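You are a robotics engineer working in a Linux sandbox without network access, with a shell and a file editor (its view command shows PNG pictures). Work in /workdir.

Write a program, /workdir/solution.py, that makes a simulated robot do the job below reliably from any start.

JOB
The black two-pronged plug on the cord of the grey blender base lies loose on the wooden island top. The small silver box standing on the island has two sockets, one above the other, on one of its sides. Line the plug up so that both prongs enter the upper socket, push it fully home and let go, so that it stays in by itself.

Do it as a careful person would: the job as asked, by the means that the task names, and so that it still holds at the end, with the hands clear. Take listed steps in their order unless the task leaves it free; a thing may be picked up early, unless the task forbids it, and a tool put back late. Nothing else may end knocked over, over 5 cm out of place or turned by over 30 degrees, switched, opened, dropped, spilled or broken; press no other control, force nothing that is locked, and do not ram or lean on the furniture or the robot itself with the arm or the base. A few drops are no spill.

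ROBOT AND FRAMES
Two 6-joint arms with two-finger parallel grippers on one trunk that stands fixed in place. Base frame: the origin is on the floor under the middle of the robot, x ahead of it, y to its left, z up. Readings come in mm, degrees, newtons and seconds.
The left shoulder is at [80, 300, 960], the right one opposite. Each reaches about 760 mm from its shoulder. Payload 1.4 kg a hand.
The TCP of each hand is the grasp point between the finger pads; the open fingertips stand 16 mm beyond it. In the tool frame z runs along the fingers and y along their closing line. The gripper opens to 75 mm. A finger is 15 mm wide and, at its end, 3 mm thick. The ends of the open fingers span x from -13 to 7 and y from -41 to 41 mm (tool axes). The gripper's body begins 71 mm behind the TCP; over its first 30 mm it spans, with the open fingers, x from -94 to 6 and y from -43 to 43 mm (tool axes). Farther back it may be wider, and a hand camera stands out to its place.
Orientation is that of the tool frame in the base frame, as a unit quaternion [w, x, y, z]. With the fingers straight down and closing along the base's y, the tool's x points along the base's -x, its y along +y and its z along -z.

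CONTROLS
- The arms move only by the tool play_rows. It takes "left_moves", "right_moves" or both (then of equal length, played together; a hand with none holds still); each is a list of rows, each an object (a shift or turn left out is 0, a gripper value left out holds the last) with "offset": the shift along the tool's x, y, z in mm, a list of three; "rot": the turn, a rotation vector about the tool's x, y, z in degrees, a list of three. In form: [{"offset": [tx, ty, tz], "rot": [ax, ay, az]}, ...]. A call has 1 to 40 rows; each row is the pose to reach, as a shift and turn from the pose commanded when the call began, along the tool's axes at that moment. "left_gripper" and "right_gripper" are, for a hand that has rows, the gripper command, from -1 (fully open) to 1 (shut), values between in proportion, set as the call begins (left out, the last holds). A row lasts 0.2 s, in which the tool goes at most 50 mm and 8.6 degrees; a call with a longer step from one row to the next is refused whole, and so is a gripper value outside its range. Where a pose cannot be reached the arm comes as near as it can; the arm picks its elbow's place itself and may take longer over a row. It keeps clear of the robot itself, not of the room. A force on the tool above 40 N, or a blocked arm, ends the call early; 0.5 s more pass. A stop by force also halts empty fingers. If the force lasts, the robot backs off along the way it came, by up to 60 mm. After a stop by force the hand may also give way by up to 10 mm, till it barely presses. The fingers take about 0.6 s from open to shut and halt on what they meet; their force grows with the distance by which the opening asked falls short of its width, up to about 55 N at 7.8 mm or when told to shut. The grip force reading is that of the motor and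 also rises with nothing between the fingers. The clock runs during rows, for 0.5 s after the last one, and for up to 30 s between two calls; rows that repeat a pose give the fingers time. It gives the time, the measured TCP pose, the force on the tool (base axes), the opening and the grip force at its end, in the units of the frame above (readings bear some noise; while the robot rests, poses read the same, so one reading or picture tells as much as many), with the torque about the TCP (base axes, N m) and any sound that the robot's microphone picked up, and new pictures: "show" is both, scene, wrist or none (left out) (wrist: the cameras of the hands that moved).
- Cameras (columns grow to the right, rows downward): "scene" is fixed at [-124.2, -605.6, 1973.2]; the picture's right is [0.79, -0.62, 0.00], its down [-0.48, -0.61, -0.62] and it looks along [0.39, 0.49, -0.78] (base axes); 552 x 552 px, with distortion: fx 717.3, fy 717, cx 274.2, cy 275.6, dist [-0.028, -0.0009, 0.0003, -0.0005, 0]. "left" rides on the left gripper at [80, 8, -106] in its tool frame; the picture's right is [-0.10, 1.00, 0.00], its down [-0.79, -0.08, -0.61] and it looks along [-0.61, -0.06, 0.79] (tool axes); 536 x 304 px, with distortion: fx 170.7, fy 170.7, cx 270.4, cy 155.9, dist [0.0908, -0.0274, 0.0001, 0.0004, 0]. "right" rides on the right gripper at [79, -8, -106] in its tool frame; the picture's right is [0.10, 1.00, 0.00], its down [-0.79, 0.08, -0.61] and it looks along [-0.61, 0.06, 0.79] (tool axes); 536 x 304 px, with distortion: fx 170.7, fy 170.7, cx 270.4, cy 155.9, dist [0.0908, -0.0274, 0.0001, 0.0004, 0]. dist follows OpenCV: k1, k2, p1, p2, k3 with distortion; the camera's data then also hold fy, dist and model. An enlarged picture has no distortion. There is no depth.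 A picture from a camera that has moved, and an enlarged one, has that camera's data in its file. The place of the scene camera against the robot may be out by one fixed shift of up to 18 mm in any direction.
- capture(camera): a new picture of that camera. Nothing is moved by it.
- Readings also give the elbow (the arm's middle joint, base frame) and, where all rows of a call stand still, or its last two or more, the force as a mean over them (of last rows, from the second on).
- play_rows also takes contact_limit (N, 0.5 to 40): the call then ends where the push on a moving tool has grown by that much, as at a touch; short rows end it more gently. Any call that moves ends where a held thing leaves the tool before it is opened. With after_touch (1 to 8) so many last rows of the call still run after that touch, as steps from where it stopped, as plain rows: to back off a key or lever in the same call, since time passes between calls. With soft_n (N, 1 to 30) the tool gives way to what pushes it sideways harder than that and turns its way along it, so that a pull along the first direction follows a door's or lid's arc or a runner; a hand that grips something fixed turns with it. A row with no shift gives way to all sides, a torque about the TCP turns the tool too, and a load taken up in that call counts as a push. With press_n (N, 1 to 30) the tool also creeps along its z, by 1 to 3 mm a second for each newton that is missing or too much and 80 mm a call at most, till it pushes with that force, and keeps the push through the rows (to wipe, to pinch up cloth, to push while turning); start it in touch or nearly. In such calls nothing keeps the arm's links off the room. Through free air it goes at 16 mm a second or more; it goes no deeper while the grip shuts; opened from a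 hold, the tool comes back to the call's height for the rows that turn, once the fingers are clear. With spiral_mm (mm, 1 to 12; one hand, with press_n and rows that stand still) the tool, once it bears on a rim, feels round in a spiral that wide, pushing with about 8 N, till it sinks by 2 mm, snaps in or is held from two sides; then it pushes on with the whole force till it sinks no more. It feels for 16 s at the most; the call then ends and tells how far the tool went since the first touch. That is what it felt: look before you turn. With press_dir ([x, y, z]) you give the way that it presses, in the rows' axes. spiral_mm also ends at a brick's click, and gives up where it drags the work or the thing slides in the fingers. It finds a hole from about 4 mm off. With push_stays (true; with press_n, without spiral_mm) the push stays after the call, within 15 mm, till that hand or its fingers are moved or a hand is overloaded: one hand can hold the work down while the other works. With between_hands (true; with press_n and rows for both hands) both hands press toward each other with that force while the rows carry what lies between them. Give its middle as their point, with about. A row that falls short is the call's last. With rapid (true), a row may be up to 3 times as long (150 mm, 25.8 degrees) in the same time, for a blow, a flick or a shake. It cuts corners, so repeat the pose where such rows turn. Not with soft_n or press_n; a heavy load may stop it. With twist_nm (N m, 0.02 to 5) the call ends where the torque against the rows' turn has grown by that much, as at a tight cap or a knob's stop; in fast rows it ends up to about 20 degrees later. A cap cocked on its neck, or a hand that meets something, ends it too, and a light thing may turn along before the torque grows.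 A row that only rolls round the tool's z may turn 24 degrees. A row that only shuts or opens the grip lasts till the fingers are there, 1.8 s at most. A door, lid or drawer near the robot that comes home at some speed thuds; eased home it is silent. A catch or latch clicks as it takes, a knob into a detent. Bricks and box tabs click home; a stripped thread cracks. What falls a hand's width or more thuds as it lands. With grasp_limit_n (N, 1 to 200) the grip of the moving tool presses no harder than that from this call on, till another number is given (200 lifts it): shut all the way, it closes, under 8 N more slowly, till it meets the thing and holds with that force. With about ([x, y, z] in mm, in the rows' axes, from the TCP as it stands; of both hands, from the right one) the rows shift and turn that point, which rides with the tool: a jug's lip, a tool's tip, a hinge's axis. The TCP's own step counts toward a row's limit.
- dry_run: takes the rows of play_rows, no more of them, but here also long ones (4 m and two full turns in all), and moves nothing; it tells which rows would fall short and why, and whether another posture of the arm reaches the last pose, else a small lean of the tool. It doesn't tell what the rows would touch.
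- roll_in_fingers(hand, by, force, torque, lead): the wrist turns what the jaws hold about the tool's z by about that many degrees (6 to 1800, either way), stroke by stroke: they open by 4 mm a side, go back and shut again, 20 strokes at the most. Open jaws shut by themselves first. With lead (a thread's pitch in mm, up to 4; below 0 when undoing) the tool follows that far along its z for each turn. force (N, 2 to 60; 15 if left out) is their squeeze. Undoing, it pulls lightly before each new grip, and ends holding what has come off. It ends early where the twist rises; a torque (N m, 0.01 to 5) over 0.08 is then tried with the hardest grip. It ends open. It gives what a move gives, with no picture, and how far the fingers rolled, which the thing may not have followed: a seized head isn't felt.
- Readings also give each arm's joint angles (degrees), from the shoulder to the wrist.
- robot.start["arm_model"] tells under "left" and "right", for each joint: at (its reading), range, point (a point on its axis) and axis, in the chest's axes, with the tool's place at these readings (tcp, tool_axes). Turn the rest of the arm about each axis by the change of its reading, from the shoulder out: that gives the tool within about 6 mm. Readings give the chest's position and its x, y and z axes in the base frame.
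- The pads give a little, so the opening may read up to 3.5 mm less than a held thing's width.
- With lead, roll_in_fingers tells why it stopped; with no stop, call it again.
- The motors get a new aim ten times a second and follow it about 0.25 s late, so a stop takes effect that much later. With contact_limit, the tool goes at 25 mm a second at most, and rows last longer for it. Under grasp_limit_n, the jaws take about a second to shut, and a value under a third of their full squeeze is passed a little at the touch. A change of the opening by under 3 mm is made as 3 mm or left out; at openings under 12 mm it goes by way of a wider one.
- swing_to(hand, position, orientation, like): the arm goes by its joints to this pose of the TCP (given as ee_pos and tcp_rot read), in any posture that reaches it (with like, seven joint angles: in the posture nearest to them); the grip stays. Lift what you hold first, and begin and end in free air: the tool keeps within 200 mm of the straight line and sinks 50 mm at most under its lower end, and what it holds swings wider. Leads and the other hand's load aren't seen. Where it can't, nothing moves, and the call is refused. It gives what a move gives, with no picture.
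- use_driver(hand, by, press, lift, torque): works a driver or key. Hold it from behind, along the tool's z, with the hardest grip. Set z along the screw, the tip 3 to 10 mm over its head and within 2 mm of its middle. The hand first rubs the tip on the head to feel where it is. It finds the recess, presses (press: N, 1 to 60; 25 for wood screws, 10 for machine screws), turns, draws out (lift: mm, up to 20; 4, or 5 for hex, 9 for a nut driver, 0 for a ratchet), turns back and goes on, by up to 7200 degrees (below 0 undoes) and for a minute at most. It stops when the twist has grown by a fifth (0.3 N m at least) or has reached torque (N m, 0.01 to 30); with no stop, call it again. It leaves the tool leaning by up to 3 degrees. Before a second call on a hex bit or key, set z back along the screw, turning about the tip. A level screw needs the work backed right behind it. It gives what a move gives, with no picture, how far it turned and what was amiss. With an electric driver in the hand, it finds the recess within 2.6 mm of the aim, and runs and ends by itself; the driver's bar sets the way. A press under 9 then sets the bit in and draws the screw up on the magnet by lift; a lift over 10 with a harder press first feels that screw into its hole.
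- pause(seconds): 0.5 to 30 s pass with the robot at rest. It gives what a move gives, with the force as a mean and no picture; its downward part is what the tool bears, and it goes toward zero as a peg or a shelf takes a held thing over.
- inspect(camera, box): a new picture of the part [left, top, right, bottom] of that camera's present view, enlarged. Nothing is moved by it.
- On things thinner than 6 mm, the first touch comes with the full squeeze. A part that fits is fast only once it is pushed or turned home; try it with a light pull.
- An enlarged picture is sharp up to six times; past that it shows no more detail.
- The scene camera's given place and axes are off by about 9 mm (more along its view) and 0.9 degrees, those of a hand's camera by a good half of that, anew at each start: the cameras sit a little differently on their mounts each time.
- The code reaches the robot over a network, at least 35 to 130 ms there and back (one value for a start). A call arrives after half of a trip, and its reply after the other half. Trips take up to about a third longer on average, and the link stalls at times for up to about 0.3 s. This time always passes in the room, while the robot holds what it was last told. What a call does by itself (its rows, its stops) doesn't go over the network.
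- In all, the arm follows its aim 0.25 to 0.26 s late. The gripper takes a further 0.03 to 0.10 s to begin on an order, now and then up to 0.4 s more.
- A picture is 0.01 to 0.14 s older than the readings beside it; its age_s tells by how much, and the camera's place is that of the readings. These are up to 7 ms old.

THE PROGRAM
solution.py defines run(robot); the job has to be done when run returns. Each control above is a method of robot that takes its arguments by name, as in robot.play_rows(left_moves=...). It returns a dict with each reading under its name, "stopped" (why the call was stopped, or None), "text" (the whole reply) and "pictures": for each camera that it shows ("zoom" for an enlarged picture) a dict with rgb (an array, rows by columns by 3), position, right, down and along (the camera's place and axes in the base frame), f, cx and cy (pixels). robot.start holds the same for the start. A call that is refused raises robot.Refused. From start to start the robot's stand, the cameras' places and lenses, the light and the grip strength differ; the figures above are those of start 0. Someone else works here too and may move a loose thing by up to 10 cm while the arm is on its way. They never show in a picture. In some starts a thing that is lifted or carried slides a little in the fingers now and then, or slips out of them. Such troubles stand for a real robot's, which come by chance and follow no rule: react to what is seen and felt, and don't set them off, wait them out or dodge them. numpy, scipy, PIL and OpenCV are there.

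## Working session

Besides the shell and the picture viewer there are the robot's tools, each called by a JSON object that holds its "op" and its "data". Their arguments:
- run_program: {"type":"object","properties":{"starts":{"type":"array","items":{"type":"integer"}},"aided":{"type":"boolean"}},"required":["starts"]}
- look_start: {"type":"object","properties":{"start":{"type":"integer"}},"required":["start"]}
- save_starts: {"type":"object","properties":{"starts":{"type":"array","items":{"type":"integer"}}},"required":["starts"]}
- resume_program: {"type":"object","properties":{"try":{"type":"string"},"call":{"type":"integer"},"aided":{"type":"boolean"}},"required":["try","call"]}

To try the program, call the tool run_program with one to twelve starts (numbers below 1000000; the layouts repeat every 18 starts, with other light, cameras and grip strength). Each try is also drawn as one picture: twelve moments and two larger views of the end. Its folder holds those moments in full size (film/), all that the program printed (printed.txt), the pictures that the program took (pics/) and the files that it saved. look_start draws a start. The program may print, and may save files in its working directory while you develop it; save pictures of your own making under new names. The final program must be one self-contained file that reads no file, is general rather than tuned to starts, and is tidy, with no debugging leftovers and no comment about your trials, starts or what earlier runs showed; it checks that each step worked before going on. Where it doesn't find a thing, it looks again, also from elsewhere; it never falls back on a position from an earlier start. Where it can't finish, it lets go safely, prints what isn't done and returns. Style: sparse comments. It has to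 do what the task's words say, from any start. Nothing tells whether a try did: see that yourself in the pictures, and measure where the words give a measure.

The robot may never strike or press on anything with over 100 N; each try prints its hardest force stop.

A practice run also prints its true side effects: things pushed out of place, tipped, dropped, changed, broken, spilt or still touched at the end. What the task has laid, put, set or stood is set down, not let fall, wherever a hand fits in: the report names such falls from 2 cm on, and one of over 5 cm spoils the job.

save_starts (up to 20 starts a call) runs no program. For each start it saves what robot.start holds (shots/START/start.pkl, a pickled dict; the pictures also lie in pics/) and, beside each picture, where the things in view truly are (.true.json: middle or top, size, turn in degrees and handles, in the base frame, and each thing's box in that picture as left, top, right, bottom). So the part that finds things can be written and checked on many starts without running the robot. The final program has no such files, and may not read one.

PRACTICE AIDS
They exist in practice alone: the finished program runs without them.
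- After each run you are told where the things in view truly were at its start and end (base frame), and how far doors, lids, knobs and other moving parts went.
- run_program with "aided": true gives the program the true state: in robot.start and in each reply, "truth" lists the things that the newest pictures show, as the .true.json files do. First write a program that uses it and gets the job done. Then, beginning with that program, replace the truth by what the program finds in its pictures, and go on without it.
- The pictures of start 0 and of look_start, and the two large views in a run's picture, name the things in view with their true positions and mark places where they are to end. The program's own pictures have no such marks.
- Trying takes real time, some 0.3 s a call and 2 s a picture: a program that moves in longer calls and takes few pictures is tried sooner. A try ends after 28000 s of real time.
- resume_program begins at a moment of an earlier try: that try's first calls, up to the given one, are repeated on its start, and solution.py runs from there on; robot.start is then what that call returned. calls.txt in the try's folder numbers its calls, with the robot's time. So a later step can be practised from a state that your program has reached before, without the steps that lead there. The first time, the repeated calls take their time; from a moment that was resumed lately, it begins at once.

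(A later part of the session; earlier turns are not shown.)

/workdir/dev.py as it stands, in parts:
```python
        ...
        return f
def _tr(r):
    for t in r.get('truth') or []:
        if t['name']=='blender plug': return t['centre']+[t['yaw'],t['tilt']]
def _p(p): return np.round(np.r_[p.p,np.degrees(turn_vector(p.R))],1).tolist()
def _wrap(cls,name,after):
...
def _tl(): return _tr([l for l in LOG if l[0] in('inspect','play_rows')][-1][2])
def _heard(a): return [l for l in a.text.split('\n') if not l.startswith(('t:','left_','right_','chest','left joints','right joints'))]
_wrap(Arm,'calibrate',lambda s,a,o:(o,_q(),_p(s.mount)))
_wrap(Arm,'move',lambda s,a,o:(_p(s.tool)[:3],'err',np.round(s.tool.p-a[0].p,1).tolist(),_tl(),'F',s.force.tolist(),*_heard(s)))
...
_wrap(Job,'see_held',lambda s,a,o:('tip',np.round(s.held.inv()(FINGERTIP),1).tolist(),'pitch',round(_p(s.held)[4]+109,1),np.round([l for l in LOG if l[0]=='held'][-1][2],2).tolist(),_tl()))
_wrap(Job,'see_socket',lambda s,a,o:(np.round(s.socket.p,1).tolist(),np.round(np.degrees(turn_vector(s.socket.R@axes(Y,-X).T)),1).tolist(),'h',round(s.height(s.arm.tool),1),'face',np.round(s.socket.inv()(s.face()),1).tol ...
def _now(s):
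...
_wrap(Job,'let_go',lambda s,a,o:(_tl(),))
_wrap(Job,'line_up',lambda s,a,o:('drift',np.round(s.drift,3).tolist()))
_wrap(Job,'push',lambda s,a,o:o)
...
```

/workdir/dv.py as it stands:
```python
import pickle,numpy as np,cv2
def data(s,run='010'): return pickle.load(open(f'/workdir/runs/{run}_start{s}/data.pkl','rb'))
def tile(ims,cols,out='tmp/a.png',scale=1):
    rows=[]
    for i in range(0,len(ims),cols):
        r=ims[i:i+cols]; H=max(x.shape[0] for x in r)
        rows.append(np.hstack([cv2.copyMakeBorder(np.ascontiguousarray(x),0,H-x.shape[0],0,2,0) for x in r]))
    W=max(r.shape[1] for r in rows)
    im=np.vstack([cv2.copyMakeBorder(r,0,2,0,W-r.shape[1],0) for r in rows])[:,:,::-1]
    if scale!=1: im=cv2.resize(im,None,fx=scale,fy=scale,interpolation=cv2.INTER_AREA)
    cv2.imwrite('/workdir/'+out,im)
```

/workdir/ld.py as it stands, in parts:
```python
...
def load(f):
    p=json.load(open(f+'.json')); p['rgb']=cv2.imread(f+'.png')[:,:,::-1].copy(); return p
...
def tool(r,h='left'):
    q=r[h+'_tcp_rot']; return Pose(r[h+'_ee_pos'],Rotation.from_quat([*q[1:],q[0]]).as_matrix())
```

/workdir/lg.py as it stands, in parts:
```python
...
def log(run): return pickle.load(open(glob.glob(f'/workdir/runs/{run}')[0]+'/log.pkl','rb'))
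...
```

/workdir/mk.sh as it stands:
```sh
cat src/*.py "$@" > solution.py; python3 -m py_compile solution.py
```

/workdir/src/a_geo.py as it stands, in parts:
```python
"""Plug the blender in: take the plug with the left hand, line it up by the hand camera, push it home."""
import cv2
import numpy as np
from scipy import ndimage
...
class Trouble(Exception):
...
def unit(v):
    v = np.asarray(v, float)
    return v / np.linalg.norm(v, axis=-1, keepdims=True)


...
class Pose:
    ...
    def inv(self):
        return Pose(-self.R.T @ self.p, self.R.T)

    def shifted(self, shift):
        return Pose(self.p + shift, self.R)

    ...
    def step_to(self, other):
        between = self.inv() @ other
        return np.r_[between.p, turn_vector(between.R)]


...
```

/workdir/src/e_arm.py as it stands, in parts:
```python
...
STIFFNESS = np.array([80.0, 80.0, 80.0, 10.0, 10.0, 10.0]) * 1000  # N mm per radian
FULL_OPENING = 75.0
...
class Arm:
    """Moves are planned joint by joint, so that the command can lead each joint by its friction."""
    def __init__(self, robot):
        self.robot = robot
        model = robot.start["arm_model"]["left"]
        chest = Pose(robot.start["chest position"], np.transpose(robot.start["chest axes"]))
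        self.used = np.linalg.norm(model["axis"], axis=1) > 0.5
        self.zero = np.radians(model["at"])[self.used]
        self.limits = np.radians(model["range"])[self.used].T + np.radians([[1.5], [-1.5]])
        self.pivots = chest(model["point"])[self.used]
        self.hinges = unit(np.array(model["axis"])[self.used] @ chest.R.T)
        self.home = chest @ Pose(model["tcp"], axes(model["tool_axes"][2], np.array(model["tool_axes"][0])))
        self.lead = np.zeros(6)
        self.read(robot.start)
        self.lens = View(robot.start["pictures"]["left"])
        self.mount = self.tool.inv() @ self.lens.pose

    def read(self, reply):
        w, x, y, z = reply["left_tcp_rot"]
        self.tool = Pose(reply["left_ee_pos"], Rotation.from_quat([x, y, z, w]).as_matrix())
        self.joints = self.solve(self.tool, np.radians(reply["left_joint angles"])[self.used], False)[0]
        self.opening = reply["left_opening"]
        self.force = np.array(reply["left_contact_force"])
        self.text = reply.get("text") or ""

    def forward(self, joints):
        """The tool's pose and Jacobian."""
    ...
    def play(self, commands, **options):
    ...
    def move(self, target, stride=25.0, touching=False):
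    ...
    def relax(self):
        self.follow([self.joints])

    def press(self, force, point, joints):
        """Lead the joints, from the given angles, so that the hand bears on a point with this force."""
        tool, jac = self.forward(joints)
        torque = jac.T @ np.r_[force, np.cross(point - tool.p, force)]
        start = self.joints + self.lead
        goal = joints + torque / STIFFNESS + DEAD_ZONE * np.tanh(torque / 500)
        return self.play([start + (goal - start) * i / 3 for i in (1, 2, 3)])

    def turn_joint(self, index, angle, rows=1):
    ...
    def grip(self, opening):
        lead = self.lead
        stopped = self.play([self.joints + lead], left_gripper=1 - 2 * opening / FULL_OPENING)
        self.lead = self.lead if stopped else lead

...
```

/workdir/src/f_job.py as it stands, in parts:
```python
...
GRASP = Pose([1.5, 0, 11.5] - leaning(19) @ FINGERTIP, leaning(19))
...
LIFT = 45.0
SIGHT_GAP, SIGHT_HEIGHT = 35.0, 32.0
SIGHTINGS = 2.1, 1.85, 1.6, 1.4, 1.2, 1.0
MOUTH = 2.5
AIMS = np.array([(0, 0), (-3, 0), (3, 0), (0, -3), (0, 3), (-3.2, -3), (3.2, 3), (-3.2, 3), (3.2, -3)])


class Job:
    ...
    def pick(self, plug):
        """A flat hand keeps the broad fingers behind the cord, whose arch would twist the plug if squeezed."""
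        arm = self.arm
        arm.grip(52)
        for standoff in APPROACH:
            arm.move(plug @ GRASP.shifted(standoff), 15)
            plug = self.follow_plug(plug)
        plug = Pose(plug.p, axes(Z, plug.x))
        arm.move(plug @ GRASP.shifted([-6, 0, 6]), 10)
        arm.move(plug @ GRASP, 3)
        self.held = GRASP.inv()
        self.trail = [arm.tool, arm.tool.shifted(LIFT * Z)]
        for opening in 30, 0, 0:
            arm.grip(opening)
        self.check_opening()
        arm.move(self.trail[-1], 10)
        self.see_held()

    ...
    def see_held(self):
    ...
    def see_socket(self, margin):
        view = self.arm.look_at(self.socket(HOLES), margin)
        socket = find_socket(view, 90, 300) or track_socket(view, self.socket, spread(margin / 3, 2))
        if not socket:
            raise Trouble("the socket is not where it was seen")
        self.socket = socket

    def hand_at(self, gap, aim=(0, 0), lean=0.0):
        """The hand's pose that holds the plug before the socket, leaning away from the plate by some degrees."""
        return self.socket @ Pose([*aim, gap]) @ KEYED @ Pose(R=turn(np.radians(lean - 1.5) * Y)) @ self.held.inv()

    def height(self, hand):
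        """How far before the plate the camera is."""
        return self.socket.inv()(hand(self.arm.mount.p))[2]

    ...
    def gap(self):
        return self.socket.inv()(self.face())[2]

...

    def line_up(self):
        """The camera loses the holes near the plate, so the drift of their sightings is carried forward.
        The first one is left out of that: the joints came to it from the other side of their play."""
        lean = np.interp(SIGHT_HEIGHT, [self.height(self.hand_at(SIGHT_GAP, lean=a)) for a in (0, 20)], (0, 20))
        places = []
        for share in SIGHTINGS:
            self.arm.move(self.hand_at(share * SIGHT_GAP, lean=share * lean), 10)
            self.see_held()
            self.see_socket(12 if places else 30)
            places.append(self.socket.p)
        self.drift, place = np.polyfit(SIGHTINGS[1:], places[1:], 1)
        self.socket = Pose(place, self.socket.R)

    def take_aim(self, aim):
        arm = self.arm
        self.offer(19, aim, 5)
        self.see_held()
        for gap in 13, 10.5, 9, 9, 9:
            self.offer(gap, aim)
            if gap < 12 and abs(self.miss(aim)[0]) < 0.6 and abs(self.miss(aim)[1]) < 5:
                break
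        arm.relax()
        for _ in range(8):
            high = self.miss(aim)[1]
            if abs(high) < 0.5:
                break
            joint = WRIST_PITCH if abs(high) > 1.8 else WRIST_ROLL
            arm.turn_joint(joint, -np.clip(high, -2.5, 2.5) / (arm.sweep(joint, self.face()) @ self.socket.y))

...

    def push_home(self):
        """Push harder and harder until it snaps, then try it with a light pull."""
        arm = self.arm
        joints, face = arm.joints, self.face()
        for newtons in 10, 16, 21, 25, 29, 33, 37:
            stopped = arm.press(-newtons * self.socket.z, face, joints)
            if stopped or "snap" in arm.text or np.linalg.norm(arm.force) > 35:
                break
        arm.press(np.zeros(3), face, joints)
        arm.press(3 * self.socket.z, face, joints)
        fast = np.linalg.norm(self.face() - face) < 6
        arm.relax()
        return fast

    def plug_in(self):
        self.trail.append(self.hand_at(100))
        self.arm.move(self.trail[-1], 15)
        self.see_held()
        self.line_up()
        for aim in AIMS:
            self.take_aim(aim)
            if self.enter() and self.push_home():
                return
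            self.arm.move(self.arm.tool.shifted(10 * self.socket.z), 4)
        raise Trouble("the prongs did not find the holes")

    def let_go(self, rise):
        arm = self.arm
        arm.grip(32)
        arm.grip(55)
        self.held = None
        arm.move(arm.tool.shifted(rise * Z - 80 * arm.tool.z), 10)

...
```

```bash
cd /workdir && cat t24.py; cat lg.py ld.py | head -50; cat runs/025_start1/printed.txt; sed -n '/take_aim/,$p' runs/023_start3/notes.txt | cut -c1-200 | head -50
```

```text
from lg import *
import sys
class R: pass
for run in sys.argv[1:]:
    L=log(run); r=R(); r.start=L[0][2]; a=Arm(r); print(run); prev=None
    for i,l in enumerate(L):
        if l[0]=='play_rows': t0=prev['t'] if prev else 0; rep=prev=l[2]
        if l[0]=='joints': J=l[1]
        if l[0]=='note' and l[1]=='press' and l[2][0]>5:
            c=a.forward(J['cmd'])[0]; m=a.forward(J['q0'] if rep['stopped'] else J['q1'])[0]; s=m.step_to(c)
            print(l[2][0],'err mm',round(np.linalg.norm(s[:3])),'deg',round(np.degrees(np.linalg.norm(s[3:])),1),np.degrees(J['cmd']-(J['q0'] if rep['stopped'] else J['q1'])).round(1),'dt',round(rep['t']-t0,1),rep['stopped'],rep['left_contact_force'],rep['left_moment'])
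from ld import *
def log(run): return pickle.load(open(glob.glob(f'/workdir/runs/{run}')[0]+'/log.pkl','rb'))
def truths(L):
    for i,l in enumerate(L):
        if l[0] in('inspect','capture','play_rows') and l[2].get('truth'):
            t=tr(l[2],'blender plug'); c=tr(l[2],'blender cord')
            print(i,l[0],l[2].get('left_ee_pos'),t and (t['centre'],t['yaw'],t['tilt']),c and (c.get('corners'),c.get('top_z')))
def mkshape(d):
    s=Shape([]); s.__dict__.update(d); return s
def fits(L):
    "every Shape.fit with its view"
    out=[];pic=None
    for i,l in enumerate(L):
        if l[0]=='inspect': pic=l[2]['pictures']['zoom']; k=i
        if l[0]=='fit': out.append((k,View(pic,Pose(*l[1]['cam'])),Pose(*l[1]['pose']),mkshape(l[1]['shape']),l[2]))
    return out
import glob,json
for f in sorted(glob.glob('/workdir/src/*.py')): exec(compile(open(f).read(),f,'exec'))
from dv import *
np.set_printoptions(precision=2,suppress=True,linewidth=200)
def load(f):
    p=json.load(open(f+'.json')); p['rgb']=cv2.imread(f+'.png')[:,:,::-1].copy(); return p
def tr(r,name):
    for t in r['truth']:
        if t['name']==name: return t
def draw(v,pose,prongs=True,s=2,half=32,shape=None):
    im=cv2.resize(((v.rgb/255)**.6*255).astype(np.uint8),None,fx=s,fy=s,interpolation=cv2.INTER_CUBIC)
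    pts,_,_=(shape or plug_shape(prongs)).outline(v,pose)
    for u in v.project(pose(pts)): cv2.circle(im,tuple(np.round((u+.5)*s-.5).astype(int)),1,(0,255,0),-1)
    c=(v.project(pose([0,0,14]))*s).astype(int); h=int(half*v.scale(pose.p)*s)
    im=cv2.copyMakeBorder(im,2*h,2*h,2*h,2*h,0); c=np.clip(c+2*h,h,np.array(im.shape[1::-1])-h)
    return cv2.resize(im[c[1]-h:c[1]+h,c[0]-int(h*.7):c[0]+int(h*.7)],(224,320),interpolation=cv2.INTER_AREA)
def tool(r,h='left'):
    q=r[h+'_tcp_rot']; return Pose(r[h+'_ee_pos'],Rotation.from_quat([*q[1:],q[0]]).as_matrix())
ramp 7 33
88.2 228 45.2 [7.9, -4.1, -1.9] [584.9 -59.2 982.5] [590.0, -55.0, 989.0, 180.0, 90] stopped in row 7 (left hand): the arm was blocked; []
90.3 0 0.8 [3.5, -3.6, 0.4] [586.6 -56.9 982. ] [590.0, -55.0, 989.0, 180.0, 90]  []
ramp 14 33
93.7 238 46.8 [-0.3, 1.1, -0.4] [588.2 -48.7 979.1] [593.0, -43.0, 986.0, -175.0, 90] stopped in row 14 (left hand): the arm was blocked ['heard: pop']
95.9 5 2.9 [-2.7, 4.3, 0.8] [583.  -59.  979.3] [588.0, -55.0, 986.0, 179.0, 90]  []
press_n 20 20
99.7 128 23.2 [-5.8, 30.8, 0.4] [580.1 -68.8 981.8] [591.0, -55.0, 985.0, -180.0, 90]  []
100.6 0 0.0 [-5.1, 31.3, -1.1] [580.2 -68.8 981.8] [591.0, -55.0, 985.0, -180.0, 90]  []
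[-5.7, 31.2, 0.0]
103.8 6 0.7 [-5.0, 9.9, 0.2] [590.4 -61.  979.6] [596.0, -54.0, 986.0, -177.0, 90]  []
press_n 28 28
105.8 197 40.8 [-4.0, 3.8, 1.0] [588.8 -59.3 972.6] [594.0, -54.0, 979.0, -175.0, 89] stopped in row 8 (left hand): the force on the too []
106.8 1 1.9 [-0.8, 2.2, -0.9] [589.6 -59.1 972.8] [595.0, -54.0, 979.0, -177.0, 89]  []
[-1.2, 2.3, -1.6]
110.0 10 2.8 [3.6, -2.3, -3.3] [589.2 -58.2 972.6] [594.0, -55.0, 979.0, 179.0, 90]  []
press_n 12 28
113.8 87 25.2 [-10.2, 28.3, -0.2] [601.4 -68.1 980.8] [611.0, -53.0, 984.0, -168.0, 90]  []
114.7 0 0.2 [-9.3, 29.6, -0.7] [601.5 -68.1 980.9] [611.0, -53.0, 984.0, -168.0, 90]  []
[-10.3, 28.5, 0.2]
118.0 19 10.4 [-1.3, 11.9, -0.4] [604.6 -63.5 979.5] [611.0, -53.0, 984.0, -167.0, 90]  []
take_aim [0. 0.] miss [0.1, -0.3] [-6.3, -0.6, 11.0] [495.0, -45.0, 992.0, 180.0, 89]
turn_joint 0 2.55 [466.3, -58.3, 998.2] [486.0, -55.0, 991.0, 179.0, 89] F [0.7, 3.2, 1.3]
move [469.8, -58.7, 994.8] err [3.9, 5.6, -3.5] [490.0, -55.0, 988.0, -179.0, 89] F [-0.8, 4.1, 1.3]
move [474.9, -59.2, 992.6] err [5.7, 9.5, -2.3] [495.0, -54.0, 986.0, -177.0, 89] F [-3.0, 6.2, 1.7]
enter False [-7.9, -7.0, 1.6] [495.0, -54.0, 986.0, -177.0, 88]
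move [477.4, -48.1, 986.2] err [0.7, -0.3, -6.2] [495.0, -45.0, 979.0, -177.0, 88] F [1.4, -2.2, -3.5]
move [480.0, -39.4, 999.3] err [-0.4, 0.2, 0.7] [498.0, -39.0, 992.0, 179.0, 90] F [2.2, -2.4, -3.7]
offer 19 [2.1, 0.9] [498.0, -39.0, 992.0, 179.0, 90]
see_held tip [2.3, -0.8, 11.1] pitch -0.9 [0.26, 0.83, 0.37, 0.68, 1.36, 0.52, 0.46] [498.0, -39.0, 992.0, 179.0, 90]
move [480.1, -45.9, 1005.6] err [0.2, -0.3, 6.9] [500.0, -43.0, 999.0, 180.0, 91] F [-0.6, 1.4, -0.2]
offer 13 [-3.4, 7.2] [500.0, -43.0, 999.0, 180.0, 91]
move [478.6, -49.0, 996.4] err [0.2, -1.0, -2.3] [498.0, -46.0, 990.0, 180.0, 90] F [0.7, 1.2, 1.2]
offer 10.5 [-3.8, -2.5] [498.0, -46.0, 990.0, 180.0, 90]
move [477.3, -48.8, 995.0] err [0.1, 0.7, -3.7] [497.0, -46.0, 988.0, 180.0, 90] F [3.7, -1.4, -3.8]
offer 9 [-2.3, -3.9] [497.0, -46.0, 988.0, 180.0, 90]
move [476.9, -48.8, 998.9] err [-0.3, 0.7, 0.2] [497.0, -46.0, 991.0, 180.0, 90] F [0.8, 0.4, -2.6]
offer 9 [-2.1, 0.2] [497.0, -46.0, 991.0, 180.0, 90]
move [476.9, -48.9, 999.0] err [-0.3, 0.6, 0.3] [497.0, -46.0, 992.0, 180.0, 90] F [-0.6, 1.8, -0.2]
offer 9 [-2.2, 0.3] [497.0, -46.0, 992.0, 180.0, 90]
turn_joint 5 -0.56 [477.0, -48.9, 998.9] [497.0, -46.0, 992.0, 180.0, 90] F [-0.5, -0.1, -1.2]
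take_aim [-3.  0.] miss [0.7, 0.2] [-7.6, -0.1, 9.5] [497.0, -46.0, 992.0, 180.0, 90]
turn_joint 0 2.36 [469.4, -57.1, 998.7] [490.0, -53.0, 992.0, 180.0, 90] F [1.7, 3.3, -1.7]
move [472.0, -58.7, 1000.1] err [3.0, 4.4, 1.3] [492.0, -55.0, 993.0, -179.0, 90] F [-2.0, 5.1, 0.6]
move [477.7, -59.2, 1001.7] err [6.3, 9.5, 1.5] [497.0, -54.0, 995.0, -176.0, 90] F [-3.1, 6.0, 1.1]
enter False [-11.7, 3.1, 2.6] [498.0, -53.0, 995.0, -176.0, 90]
move [480.5, -47.2, 999.0] err [0.8, -0.2, -3.2] [497.0, -45.0, 992.0, -176.0, 90] F [2.0, -1.7, -1.6]
move [473.1, -39.7, 998.7] err [-1.2, -0.4, 0.4] [492.0, -39.0, 991.0, 179.0, 90] F [2.4, -2.3, -3.6]
offer 19 [8.7, 0.7] [492.0, -39.0, 991.0, 179.0, 90]
see_held tip [2.3, -0.8, 11.1] pitch -0.9 [0.26, 0.81, 0.37, 0.72, 1.38, 0.52, 0.58] [492.0, -39.0, 991.0, 179.0, 90]
move [474.9, -44.0, 1003.2] err [0.9, 1.3, 4.8] [495.0, -41.0, 997.0, 179.0, 91] F [-2.5, 3.2, 1.5]
offer 13 [3.3, 5.1] [495.0, -41.0, 997.0, 179.0, 91]
move [471.5, -48.9, 995.6] err [-0.9, -1.2, -2.8] [491.0, -46.0, 989.0, 180.0, 90] F [-1.7, 2.2, -0.9]
offer 10.5 [3.2, -2.9] [491.0, -46.0, 989.0, 180.0, 90]
turn_joint 3 -0.54 [471.6, -48.9, 997.1] [491.0, -46.0, 990.0, 180.0, 90] F [1.7, 1.4, -0.3]
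turn_joint 5 1.25 [471.7, -48.8, 998.2] [491.0, -46.0, 991.0, 180.0, 91] F [0.9, 0.0, -0.9]
take_aim [3. 0.] miss [-0.1, 0.1] [-2.3, -0.2, 9.3] [491.0, -46.0, 991.0, 180.0, 91]
turn_joint 0 2.36 [463.2, -58.2, 998.7] [484.0, -55.0, 992.0, 179.0, 91] F [1.8, 1.4, -1.4]
move [466.0, -58.4, 999.1] err [3.2, 5.8, 0.3] [486.0, -55.0, 992.0, -180.0, 91] F [-2.7, 5.8, 0.8]
move [471.0, -59.0, 999.6] err [5.6, 9.4, 0.4] [491.0, -54.0, 993.0, -178.0, 91] F [-3.7, 7.5, 1.9]
enter False [-4.5, 1.7, 1.3] [491.0, -54.0, 993.0, -178.0, 91]
move [474.3, -47.9, 998.1] err [1.2, -0.4, -2.0] [492.0, -46.0, 991.0, -178.0, 91] F [2.1, -2.9, -2.6]
move [477.9, -40.4, 996.3] err [0.3, -0.9, 0.8] [496.0, -40.0, 989.0, 179.0, 91] F [2.1, -2.9, -3.2]
offer 19 [3.6, -2.0] [496.0, -40.0, 989.0, 179.0, 91]
see_held tip [2.4, -0.8, 11.1] pitch -0.8 [0.34, 0.75, 0.39, 0.65, 1.38, 0.47, 0.46] [496.0, -40.0, 989.0, 179.0, 91]
move [476.8, -45.1, 1001.0] err [-0.4, 0.4, 5.4] [496.0, -42.0, 995.0, 179.0, 91] F [-1.3, 3.0, 2.2]
offer 13 [0.8, 2.7] [496.0, -42.0, 995.0, 179.0, 91]
move [475.6, -47.4, 994.0] err [-0.0, 0.5, -1.6] [495.0, -45.0, 987.0, 179.0, 90] F [-1.8, 3.7, 0.8]
offer 10.5 [0.7, -4.7] [495.0, -45.0, 987.0, 179.0, 90]
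move [474.2, -49.4, 994.7] err [-0.3, -0.1, -0.9] [494.0, -46.0, 988.0, 180.0, 90] F [-1.8, 2.1, 0.5]
offer 9 [0.3, -3.9] [494.0, -46.0, 988.0, 180.0, 90]
```

```bash
cd /workdir && cat > t25.py <<'EOF'
from lg import *
import sys
class R: pass
for run in sys.argv[1:]:
    L=log(run); r=R(); r.start=L[0][2]; a=Arm(r); print(run); A=[];B=[];P=[]
    for i,l in enumerate(L):
        if l[0]=='play_rows': rep=l[2]
        if l[0]=='joints' and not rep['stopped']:
            J=l[1]; tool,jac=a.forward(J['q1'])
            tq=-jac.T@np.r_[rep['left_contact_force'],1000*np.array(rep['left_moment'])]
            if tool.p[1]<-20:
                A.append(np.degrees(J['cmd']-J['q1'])); B.append(np.degrees(tq/STIFFNESS))
    A=np.array(A);B=np.array(B); big=np.abs(A).max(1)>1.5
    print(len(A),big.sum()); print('bias',(B-A)[~big].mean(0),'sd',(B-A)[~big].std(0))
    for x,y in zip(A[big][:12],B[big][:12]): print(x,y-x)
EOF
python3 t25.py 024_start1 023_start2 023_start3
```

```text
024_start1
32 4
bias [ 0.09 -0.35 -0.33 -1.07 -0.42 -0.03] sd [0.22 0.3  0.3  1.53 0.78 0.49]
[ 0.96  1.4  -2.11  1.04  0.43  0.21] [ 0.06 -1.06  0.37 -1.59 -1.04  0.26]
[ 3.78  0.34 -1.1   0.25 -8.68  0.04] [ 0.39  0.69 -0.01  2.05 -0.87 -0.76]
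[  5.94   0.57  -1.58   0.36 -13.93   0.12] [ 0.55 -0.43 -0.02 -0.43 -1.34 -0.75]
[-1.1  -0.14  0.49 -0.06  2.26  0.2 ] [ 0.23  0.22 -0.16 -0.24 -2.76  0.55]
023_start2
55 4
bias [ 0.2  -0.35 -0.14 -0.66 -0.78 -0.13] sd [0.27 0.43 0.39 2.05 1.02 0.55]
[ 0.74  0.55 -0.7   0.77 -1.68  0.14] [ 0.26  0.07  0.32  1.44 -0.91 -0.82]
[ 0.71  1.09 -1.87  1.05 -0.45 -0.2 ] [-0.22 -0.67  0.4   0.1  -1.78 -0.14]
[ 3.15 -0.22 -1.38 -0.47 -8.61  0.08] [-0.14 -0.47  0.27 -2.46  1.    0.48]
[-0.93  0.08  0.59  0.03  2.77 -0.29] [-0.11  0.27  0.22  1.81 -0.58 -0.51]
023_start3
115 22
bias [ 0.17 -0.31 -0.19 -0.75 -0.57 -0.02] sd [0.26 0.38 0.46 2.39 0.99 0.51]
[ 0.5  -0.01  0.07 -0.09 -1.84  0.37] [ 0.54  0.46 -0.02  1.39 -0.52 -0.54]
[ 0.76  0.4  -0.82  0.62 -1.59  0.01] [ 0.23  0.45  0.45  2.57 -1.26 -1.08]
[ 0.68  0.02 -0.02  0.01 -1.62 -0.05] [ 0.68 -0.59 -0.57 -2.04 -1.62  0.02]
[ 0.75  0.83 -0.59  0.21 -1.76 -0.14] [ 0.18 -0.14  0.12  2.45 -1.05 -0.91]
[ 0.83  0.1   0.19 -0.17 -2.34  0.41] [ 0.11  0.02 -0.11  0.62  0.03 -0.6 ]
[ 0.38  1.08 -1.6   0.86 -1.71 -0.01] [ 0.7  -0.33  0.36  1.75 -2.57 -0.84]
[ 2.97  0.27 -1.21  0.59 -8.92  0.17] [ 0.04 -0.06  0.09  0.02  0.12 -0.27]
[  4.6    0.47  -1.75   0.89 -14.54   0.39] [ 0.22 -0.11  0.08  0.16  0.05 -0.6 ]
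[  6.03   0.54  -2.15   1.15 -19.04   0.39] [ 0.5  -0.17  0.14  0.2   0.02 -0.82]
[ 0.26 -0.14 -0.11 -0.23  1.59  0.3 ] [ 0.01  0.28 -0.25  0.64 -2.82 -0.33]
[ 0.01 -0.22  0.48 -0.92  3.16  0.24] [-0.13  0.4  -0.45  1.48 -2.74 -0.38]
[ 0.13 -0.01 -0.07 -0.19  3.03  0.02] [-0.19  0.36  0.03  1.43 -3.06 -0.59]
```

```bash
cd /workdir && cat > x6.py <<'EOF'

def _run(robot):
    now=robot.start; robot.start=dict(pickle.load(open('/workdir/shots/1/start.pkl','rb')))
    arm=Arm(robot); arm.read(now); robot.capture(camera='scene')
    n=Y
    def goal(N,q,face):
        tool,jac=arm.forward(q); f=-N*n; tq=jac.T@np.r_[f,np.cross(face-tool.p,f)]
        return q+tq/STIFFNESS
    def rep(tag,r):
        print(tag,r['t'],r['left_contact_force'],r['left_moment'],np.round(arm.tool.p,1),np.degrees(arm.joints-q).round(1),_tr(r),(r['stopped'] or '')[:60],[h[:150] for h in _heard(arm) if 'stop' not in h])
    def go(g,rows,repeat,**o):
        s=arm.joints+arm.lead; start=arm.forward(s)[0]; cmds=[s+(g-s)*i/rows for i in range(1,rows+1)]+[g]*repeat
        st=[start.step_to(arm.forward(j)[0]) for j in cmds]
        r=robot.play_rows(left_moves=[{"offset":x[:3].tolist(),"rot":np.degrees(x[3:]).tolist()} for x in st],**o)
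        arm.read(r); arm.lead=np.zeros(6) if r['stopped'] else g-arm.joints
        rep(str(list(o)),r)
        return r['stopped']
    def reset():
        try:
            r=robot.swing_to(hand='left',position=robot.last['left_ee_pos'],orientation=robot.last['left_tcp_rot'],like=robot.last['left_joint angles'])
            arm.read(r); arm.lead=np.zeros(6); rep('swing',r)
        except robot.Refused as e: print('refused',e)
    q=arm.joints; face=arm.tool(GRASP.inv().p)
    print('soft'); go(goal(22,q,face),8,2,soft_n=30); go(q,8,2); reset()
    print('press'); go(goal(18,q,face),8,6,press_n=18,press_dir=(-n@arm.tool.R).tolist()); go(q,8,2); reset()
    print('press'); go(goal(18,q,face),8,6,press_n=18,press_dir=(-n@arm.tool.R).tolist()); go(q,8,2); go(q,1,8,press_n=1,press_dir=(-n@arm.tool.R).tolist()); reset()
    print('press'); go(goal(22,q,face),8,1,press_n=12,press_dir=(-n@arm.tool.R).tolist()); go(q,8,2); reset()
EOF
sh mk.sh dev.py x6.py
```

```text
(no output)
```

{"op": "resume_program", "data": {"try": "024_start1", "call": 85, "aided": true}}

```text
start 1: the program ran to its end; ended at 111 s after 14 calls; force stops 2, the hardest at 40 N; side effects: blender plug is still touched; picture: runs/026_start1/film.png
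truly, at the start (base frame, mm): blender plug middle [600.0, 100.0, 918.0], turned -179.0 degrees; island outlet upper socket middle [590.0, -76.0, 998.0], turned -180.0 degrees; wind-up timer middle [629.0, 372.0, 942.0], turned 20.0 degrees; timer dial middle [639.0, 345.0, 944.0], turned to 0.0 degrees (shut 0.0, open 300.0); thing middle [590.0, -130.0, 965.0], turned -180.0 degrees; blender cord middle [657.0, 57.0, 949.0]; blender middle [780.0, 150.0, 975.0], turned -180.0 degrees; blender drive middle [780.0, 150.0, 1046.0], turned to -0.0 degrees (shut 0.0, open 180.0)
truly, at the end (base frame, mm): blender plug middle [590.0, -55.0, 989.0], turned 180.0 degrees; island outlet upper socket middle [590.0, -76.0, 998.0], turned -180.0 degrees; thing middle [590.0, -130.0, 965.0], turned -180.0 degrees; blender cord middle [666.0, 12.0, 972.0]; kitchen scale middle [820.0, -50.0, 909.0], turned 0.0 degrees; blender middle [780.0, 150.0, 975.0], turned 180.0 degrees; blender drive middle [780.0, 150.0, 1046.0], turned to 0.0 degrees (shut 0.0, open 180.0); kitchen scale tare button middle [875.0, -136.0, 919.0], slid to -0.0 (shut 0.0, open 2.0); timer dial middle [639.0, 345.0, 944.0], turned to 0.0 degrees (shut 0.0, open 300.0); steel mixing bowl middle [1000.0, -100.0, 938.0], turned 180.0 degrees; wind-up timer middle [629.0, 372.0, 942.0], turned 20.0 degrees
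truly, parts that move: timer dial turns from 0 (shut) to 300 (open) degrees: 0 at the start, 0 to 0 on the way, 0 at the end; blender drive turns from 0 (shut) to 180 (open) degrees: -0 at the start, -0 to -0 on the way, 0 at the end; kitchen scale tare button slides from 0 (shut) to 2 (open) mm: -0 at the start, -0 to -0 on the way, -0 at the end
soft
['soft_n'] 89.0 [3.2, -1.8, -0.5] [0.08, 0.11, 0.3] [585.1 -59.1 982.1] [ 0.7 -0.1 -0.1  0.3  1.5 -0. ] [590.0, -55.0, 989.0, 180.0, 90] stopped in row 10 (left hand): the arm was blocked; the comm []
[] 91.5 [1.6, -2.8, 0.2] [0.13, 0.1, 0.59] [586.9 -56.7 982.1] [ 0.1 -0.1 -0.   0.3  0.5 -0. ] [590.0, -55.0, 989.0, 180.0, 90]  []
swing 92.3 [0.0, 1.7, 0.8] [-0.06, 0.04, -0.04] [586.4 -57.7 981.3] [ 0.4 -0.  -0.1  0.4  1.  -0.1] [590.0, -55.0, 989.0, 180.0, 90]  []
press
['press_n', 'press_dir'] 94.2 [2.3, -0.3, -0.5] [0.07, 0.16, 0.08] [585.4 -59.1 982.3] [ 0.9  0.2 -0.2 -0.2  2.4 -0. ] [590.0, -55.0, 989.0, 180.0, 90] stopped in row 7 (left hand): the force on the tool passed i []
[] 96.8 [-0.8, -0.2, 0.3] [0.04, 0.1, 0.49] [587.5 -56.4 982. ] [ 0.4  0.2 -0.2 -0.2  1.6 -0.1] [590.0, -55.0, 989.0, 180.0, 90]  []
swing 97.6 [-1.3, 1.2, 0.3] [0.12, 0.15, 0.01] [587.5 -56.3 981.7] [ 0.5  0.2 -0.2 -0.   1.9 -0.1] [590.0, -55.0, 989.0, 180.0, 90]  []
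press
['press_n', 'press_dir'] 99.6 [2.8, -0.8, -0.2] [0.11, 0.18, 0.15] [585.5 -59.4 982.2] [ 1.2  0.4 -0.4 -0.3  3.5 -0.1] [590.0, -55.0, 989.0, 180.0, 90] stopped in row 8 (left hand): the force on the tool passed i []
[] 102.2 [-1.5, -1.3, 0.0] [0.16, 0.29, 0.65] [587.8 -55.9 981.8] [ 0.4  0.3 -0.2 -0.5  1.8 -0.3] [590.0, -55.0, 989.0, 180.0, 90]  []
['press_n', 'press_dir'] 104.6 [-9.2, 6.2, 1.0] [-0.02, 0.04, 0.19] [586.  -59.2 981.5] [ 0.7  0.4 -0.3 -0.4  1.7 -0.3] [590.0, -55.0, 989.0, 180.0, 90]  []
swing 105.3 [-0.3, 0.7, 0.0] [0.24, 0.4, 0.02] [586.4 -57.7 981.7] [ 0.6  0.3 -0.2 -0.3  1.9 -0.2] [590.0, -55.0, 989.0, 180.0, 90]  []
press
['press_n', 'press_dir'] 107.7 [-9.7, 25.2, 1.3] [-0.04, -0.01, 0.72] [580.7 -66.9 984.4] [ 1.3  0.3 -0.2 -0.9  0.7 -0.2] [590.0, -55.0, 989.0, 180.0, 90]  []
[] 110.3 [-9.3, 5.7, 1.6] [0.25, 0.4, 0.22] [588.2 -56.5 981.2] [ 0.4  0.4 -0.4 -0.3  1.8 -0.3] [590.0, -55.0, 989.0, 180.0, 90]  []
swing 111.0 [-1.1, 0.3, 1.8] [0.37, 0.79, -0.03] [587.7 -56.5 981.6] [ 0.5  0.4 -0.3 -0.4  2.1 -0.3] [590.0, -55.0, 989.0, 180.0, 90]  []
```

```bash
cd /workdir && python3 - <<'EOF'
from lg import *
L=log('024_start1')
for l in L:
    if l[0]=='play_rows' and 'heard' in l[2]['text']: print(l[2].keys()); print(l[2]['text'][-400:]); print({k:v for k,v in l[2].items() if 'hear' in k or 'sound' in k})
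import collections,re
C=collections.Counter()
for f in glob.glob('runs/*/notes.txt'):
    C.update(re.findall(r'heard: [a-z ,]*',open(f).read()))
print(C)
EOF
```

```text
dict_keys(['stopped', 'text', 't', 'left_ee_pos', 'left_tcp_rot', 'left_contact_force', 'left_moment', 'left_opening', 'left_grip_force', 'left_joint angles', 'left_elbow', 'right_ee_pos', 'right_tcp_rot', 'right_contact_force', 'right_moment', 'right_opening', 'right_grip_force', 'right_joint angles', 'right_elbow', "left joints allow a turn about the tool's z of", 'chest position', 'chest axes', 'heard', 'truth', 'pictures'])
03]
right_contact_force: [-0.6, 0.2, 0.2]
right_moment: [0.01, 0.01, 0.0]
right_opening: 75.0
right_grip_force: 0.1
right_joint angles: [0.4, 26.8, 0.0, 93.3, 59.8, 89.7, -0.2]
right_elbow: [199.0, -299.1, 1196.0]
left joints allow a turn about the tool's z of: [200.0, -20.0]
chest position: [0.1, 0.2, 960.0]
chest axes: [[1.0, 0.0, 0.0001], [0.0, 1.0, -0.0001], [-0.0001, 0.0001, 1.0]]
heard: snap
{'heard': 'snap'}
Counter({'heard: snap': 2, 'heard: snap stops so far': 1})
```

```bash
cd /workdir && cp -r src tmp/src_v1 && python3 - <<'EOF'
import re
def sub(path,a,b):
    s=open(path).read(); assert s.count(a)==1,(path,a,s.count(a)); open(path,'w').write(s.replace(a,b))
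A='src/e_arm.py'
sub(A,'''        self.lead = np.zeros(6)
        self.read(robot.start)''','''        self.lead = np.zeros(6)
        self.snapped = False
        self.read(robot.start)''')
sub(A,'''        w, x, y, z = reply["left_tcp_rot"]''','''        self.reply = reply
        w, x, y, z = reply["left_tcp_rot"]''')
sub(A,'''        self.text = reply.get("text") or ""
''','''        for sound in re.findall("snap|pop", str(reply.get("heard"))):
            self.snapped = sound == "snap"
''')
sub('src/a_geo.py','import cv2\n','import re\n\nimport cv2\n')
sub(A,'''        """Lead the joints, from the given angles, so that the hand bears on a point with this force."""''',
'''        """Lead the joints, from the given angles, so that the hand bears on a point with this force.
        The long lead of a firm push would count as a blocked arm, were it not declared as pressing."""''')
sub(A,'''        return self.play([start + (goal - start) * i / 3 for i in (1, 2, 3)])
''','''        rows = int(3 + np.degrees(np.abs(goal - start).max()) / 3)
        newtons, options = np.linalg.norm(force), {}
        if newtons > 12:
            options = {"press_n": newtons - 10, "press_dir": (unit(force) @ self.forward(start)[0].R).tolist()}
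        return self.play([start + (goal - start) * i / rows for i in range(1, rows + 1)], **options)

    def settle(self):
        """Command the very pose that is read, which drops whatever push a press has left."""
        self.read(self.robot.swing_to(hand="left", position=self.reply["left_ee_pos"],
                                      orientation=self.reply["left_tcp_rot"], like=self.reply["left_joint angles"]))
        self.lead = np.zeros(6)
''')
J='src/f_job.py'
sub(J,'SIGHT_GAP, SIGHT_HEIGHT = 35.0, 32.0','SIGHT_GAP, SIGHT_HEIGHT = 35.0, 37.0')
sub(J,'MOUTH = 2.5\n','MOUTH = 2.5\nAIM_TRIM = np.array([-1.4, -0.4, 0])\nPUSHES = 10, 16, 21, 26, 30, 34, 38, 45\n')
sub(J,'''        if not socket:
            raise Trouble("the socket is not where it was seen")
        self.socket = socket
''','''        self.socket = socket or self.socket
        return socket is not None
''')
s=open(J).read()
a=s.index('    def line_up'); b=s.index('    def take_aim')
s=s[:a]+'''    def line_up(self):
        """The camera loses the holes near the plate, so the drift of their sightings is carried forward.
        The first one is left out of that: the joints came to it from the other side of their play."""
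        lean = np.interp(SIGHT_HEIGHT, [self.height(self.hand_at(SIGHT_GAP, lean=a)) for a in (0, 20)], (0, 20))
        shares, places, levels = [], [], []
        for share in SIGHTINGS:
            self.arm.move(self.hand_at(share * SIGHT_GAP, lean=share * lean), 10)
            self.see_held()
            if self.see_socket(12 if shares else 30):
                shares.append(share)
                places.append(self.socket.p)
                levels.append(self.socket([0, 0, self.gap()])[2])
        if len(shares) < 4:
            raise Trouble("the socket cannot be made out from near by")
        x, y, _ = np.polyfit(shares[1:], places[1:], 1)[1]
        self.socket = Pose((x, y, np.mean(levels[1:])), self.socket.R) @ Pose(AIM_TRIM)

'''+s[b:]
a=s.index('    def push_home'); b=s.index('    def plug_in')
s=s[:a]+'''    def push_home(self):
        """Push harder and harder until it snaps, then try it with a light pull."""
        arm = self.arm
        joints, face = arm.joints, self.face()
        for newtons in PUSHES:
            if arm.press(-newtons * self.socket.z, face, joints) or arm.snapped:
                break
        arm.press(np.zeros(3), face, joints)
        arm.settle()
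        arm.press(3 * self.socket.z, face, arm.joints)
        fast = np.linalg.norm(self.face() - face) < 6
        arm.relax()
        return fast

'''+s[b:]
open(J,'w').write(s)
sub(J,'''        arm.grip(55)
        self.held = None''','''        arm.grip(FULL_OPENING)
        self.held = None''')
sub(J,'self.trail = [arm.tool, arm.tool.shifted(LIFT * Z)]','self.trail = [arm.tool.shifted(-2 * Z), arm.tool.shifted(LIFT * Z)]')
s=open('dev.py').read()
s=s.replace("def _heard(a): return [l for l in a.text.split('\\n') if not l.startswith(('t:','left_','right_','chest','left joints','right joints'))]","def _heard(a): return [l for l in a.reply.get('text','').split('\\n') if not l.startswith(('t:','left_','right_','chest','left joints','right joints','stops so'))]")
s=s.replace("_wrap(Job,'line_up',lambda s,a,o:('drift',np.round(s.drift,3).tolist()))","_wrap(Job,'line_up',lambda s,a,o:(np.round(s.socket.p,1).tolist(),))\n_wrap(Arm,'settle',lambda s,a,o:(_p(s.tool),'F',s.force.tolist(),*_heard(s)))")
s=s.replace("_wrap(Job,'see_socket',lambda s,a,o:(np","_wrap(Job,'see_socket',lambda s,a,o:(o,np")
s=s.replace("def _tr(r):\n    for t in r.get","def _tr(r):\n    for t in r.get")
open('dev.py','w').write(s)
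EOF
sh mk.sh dev.py
```

```text
(no output)
```

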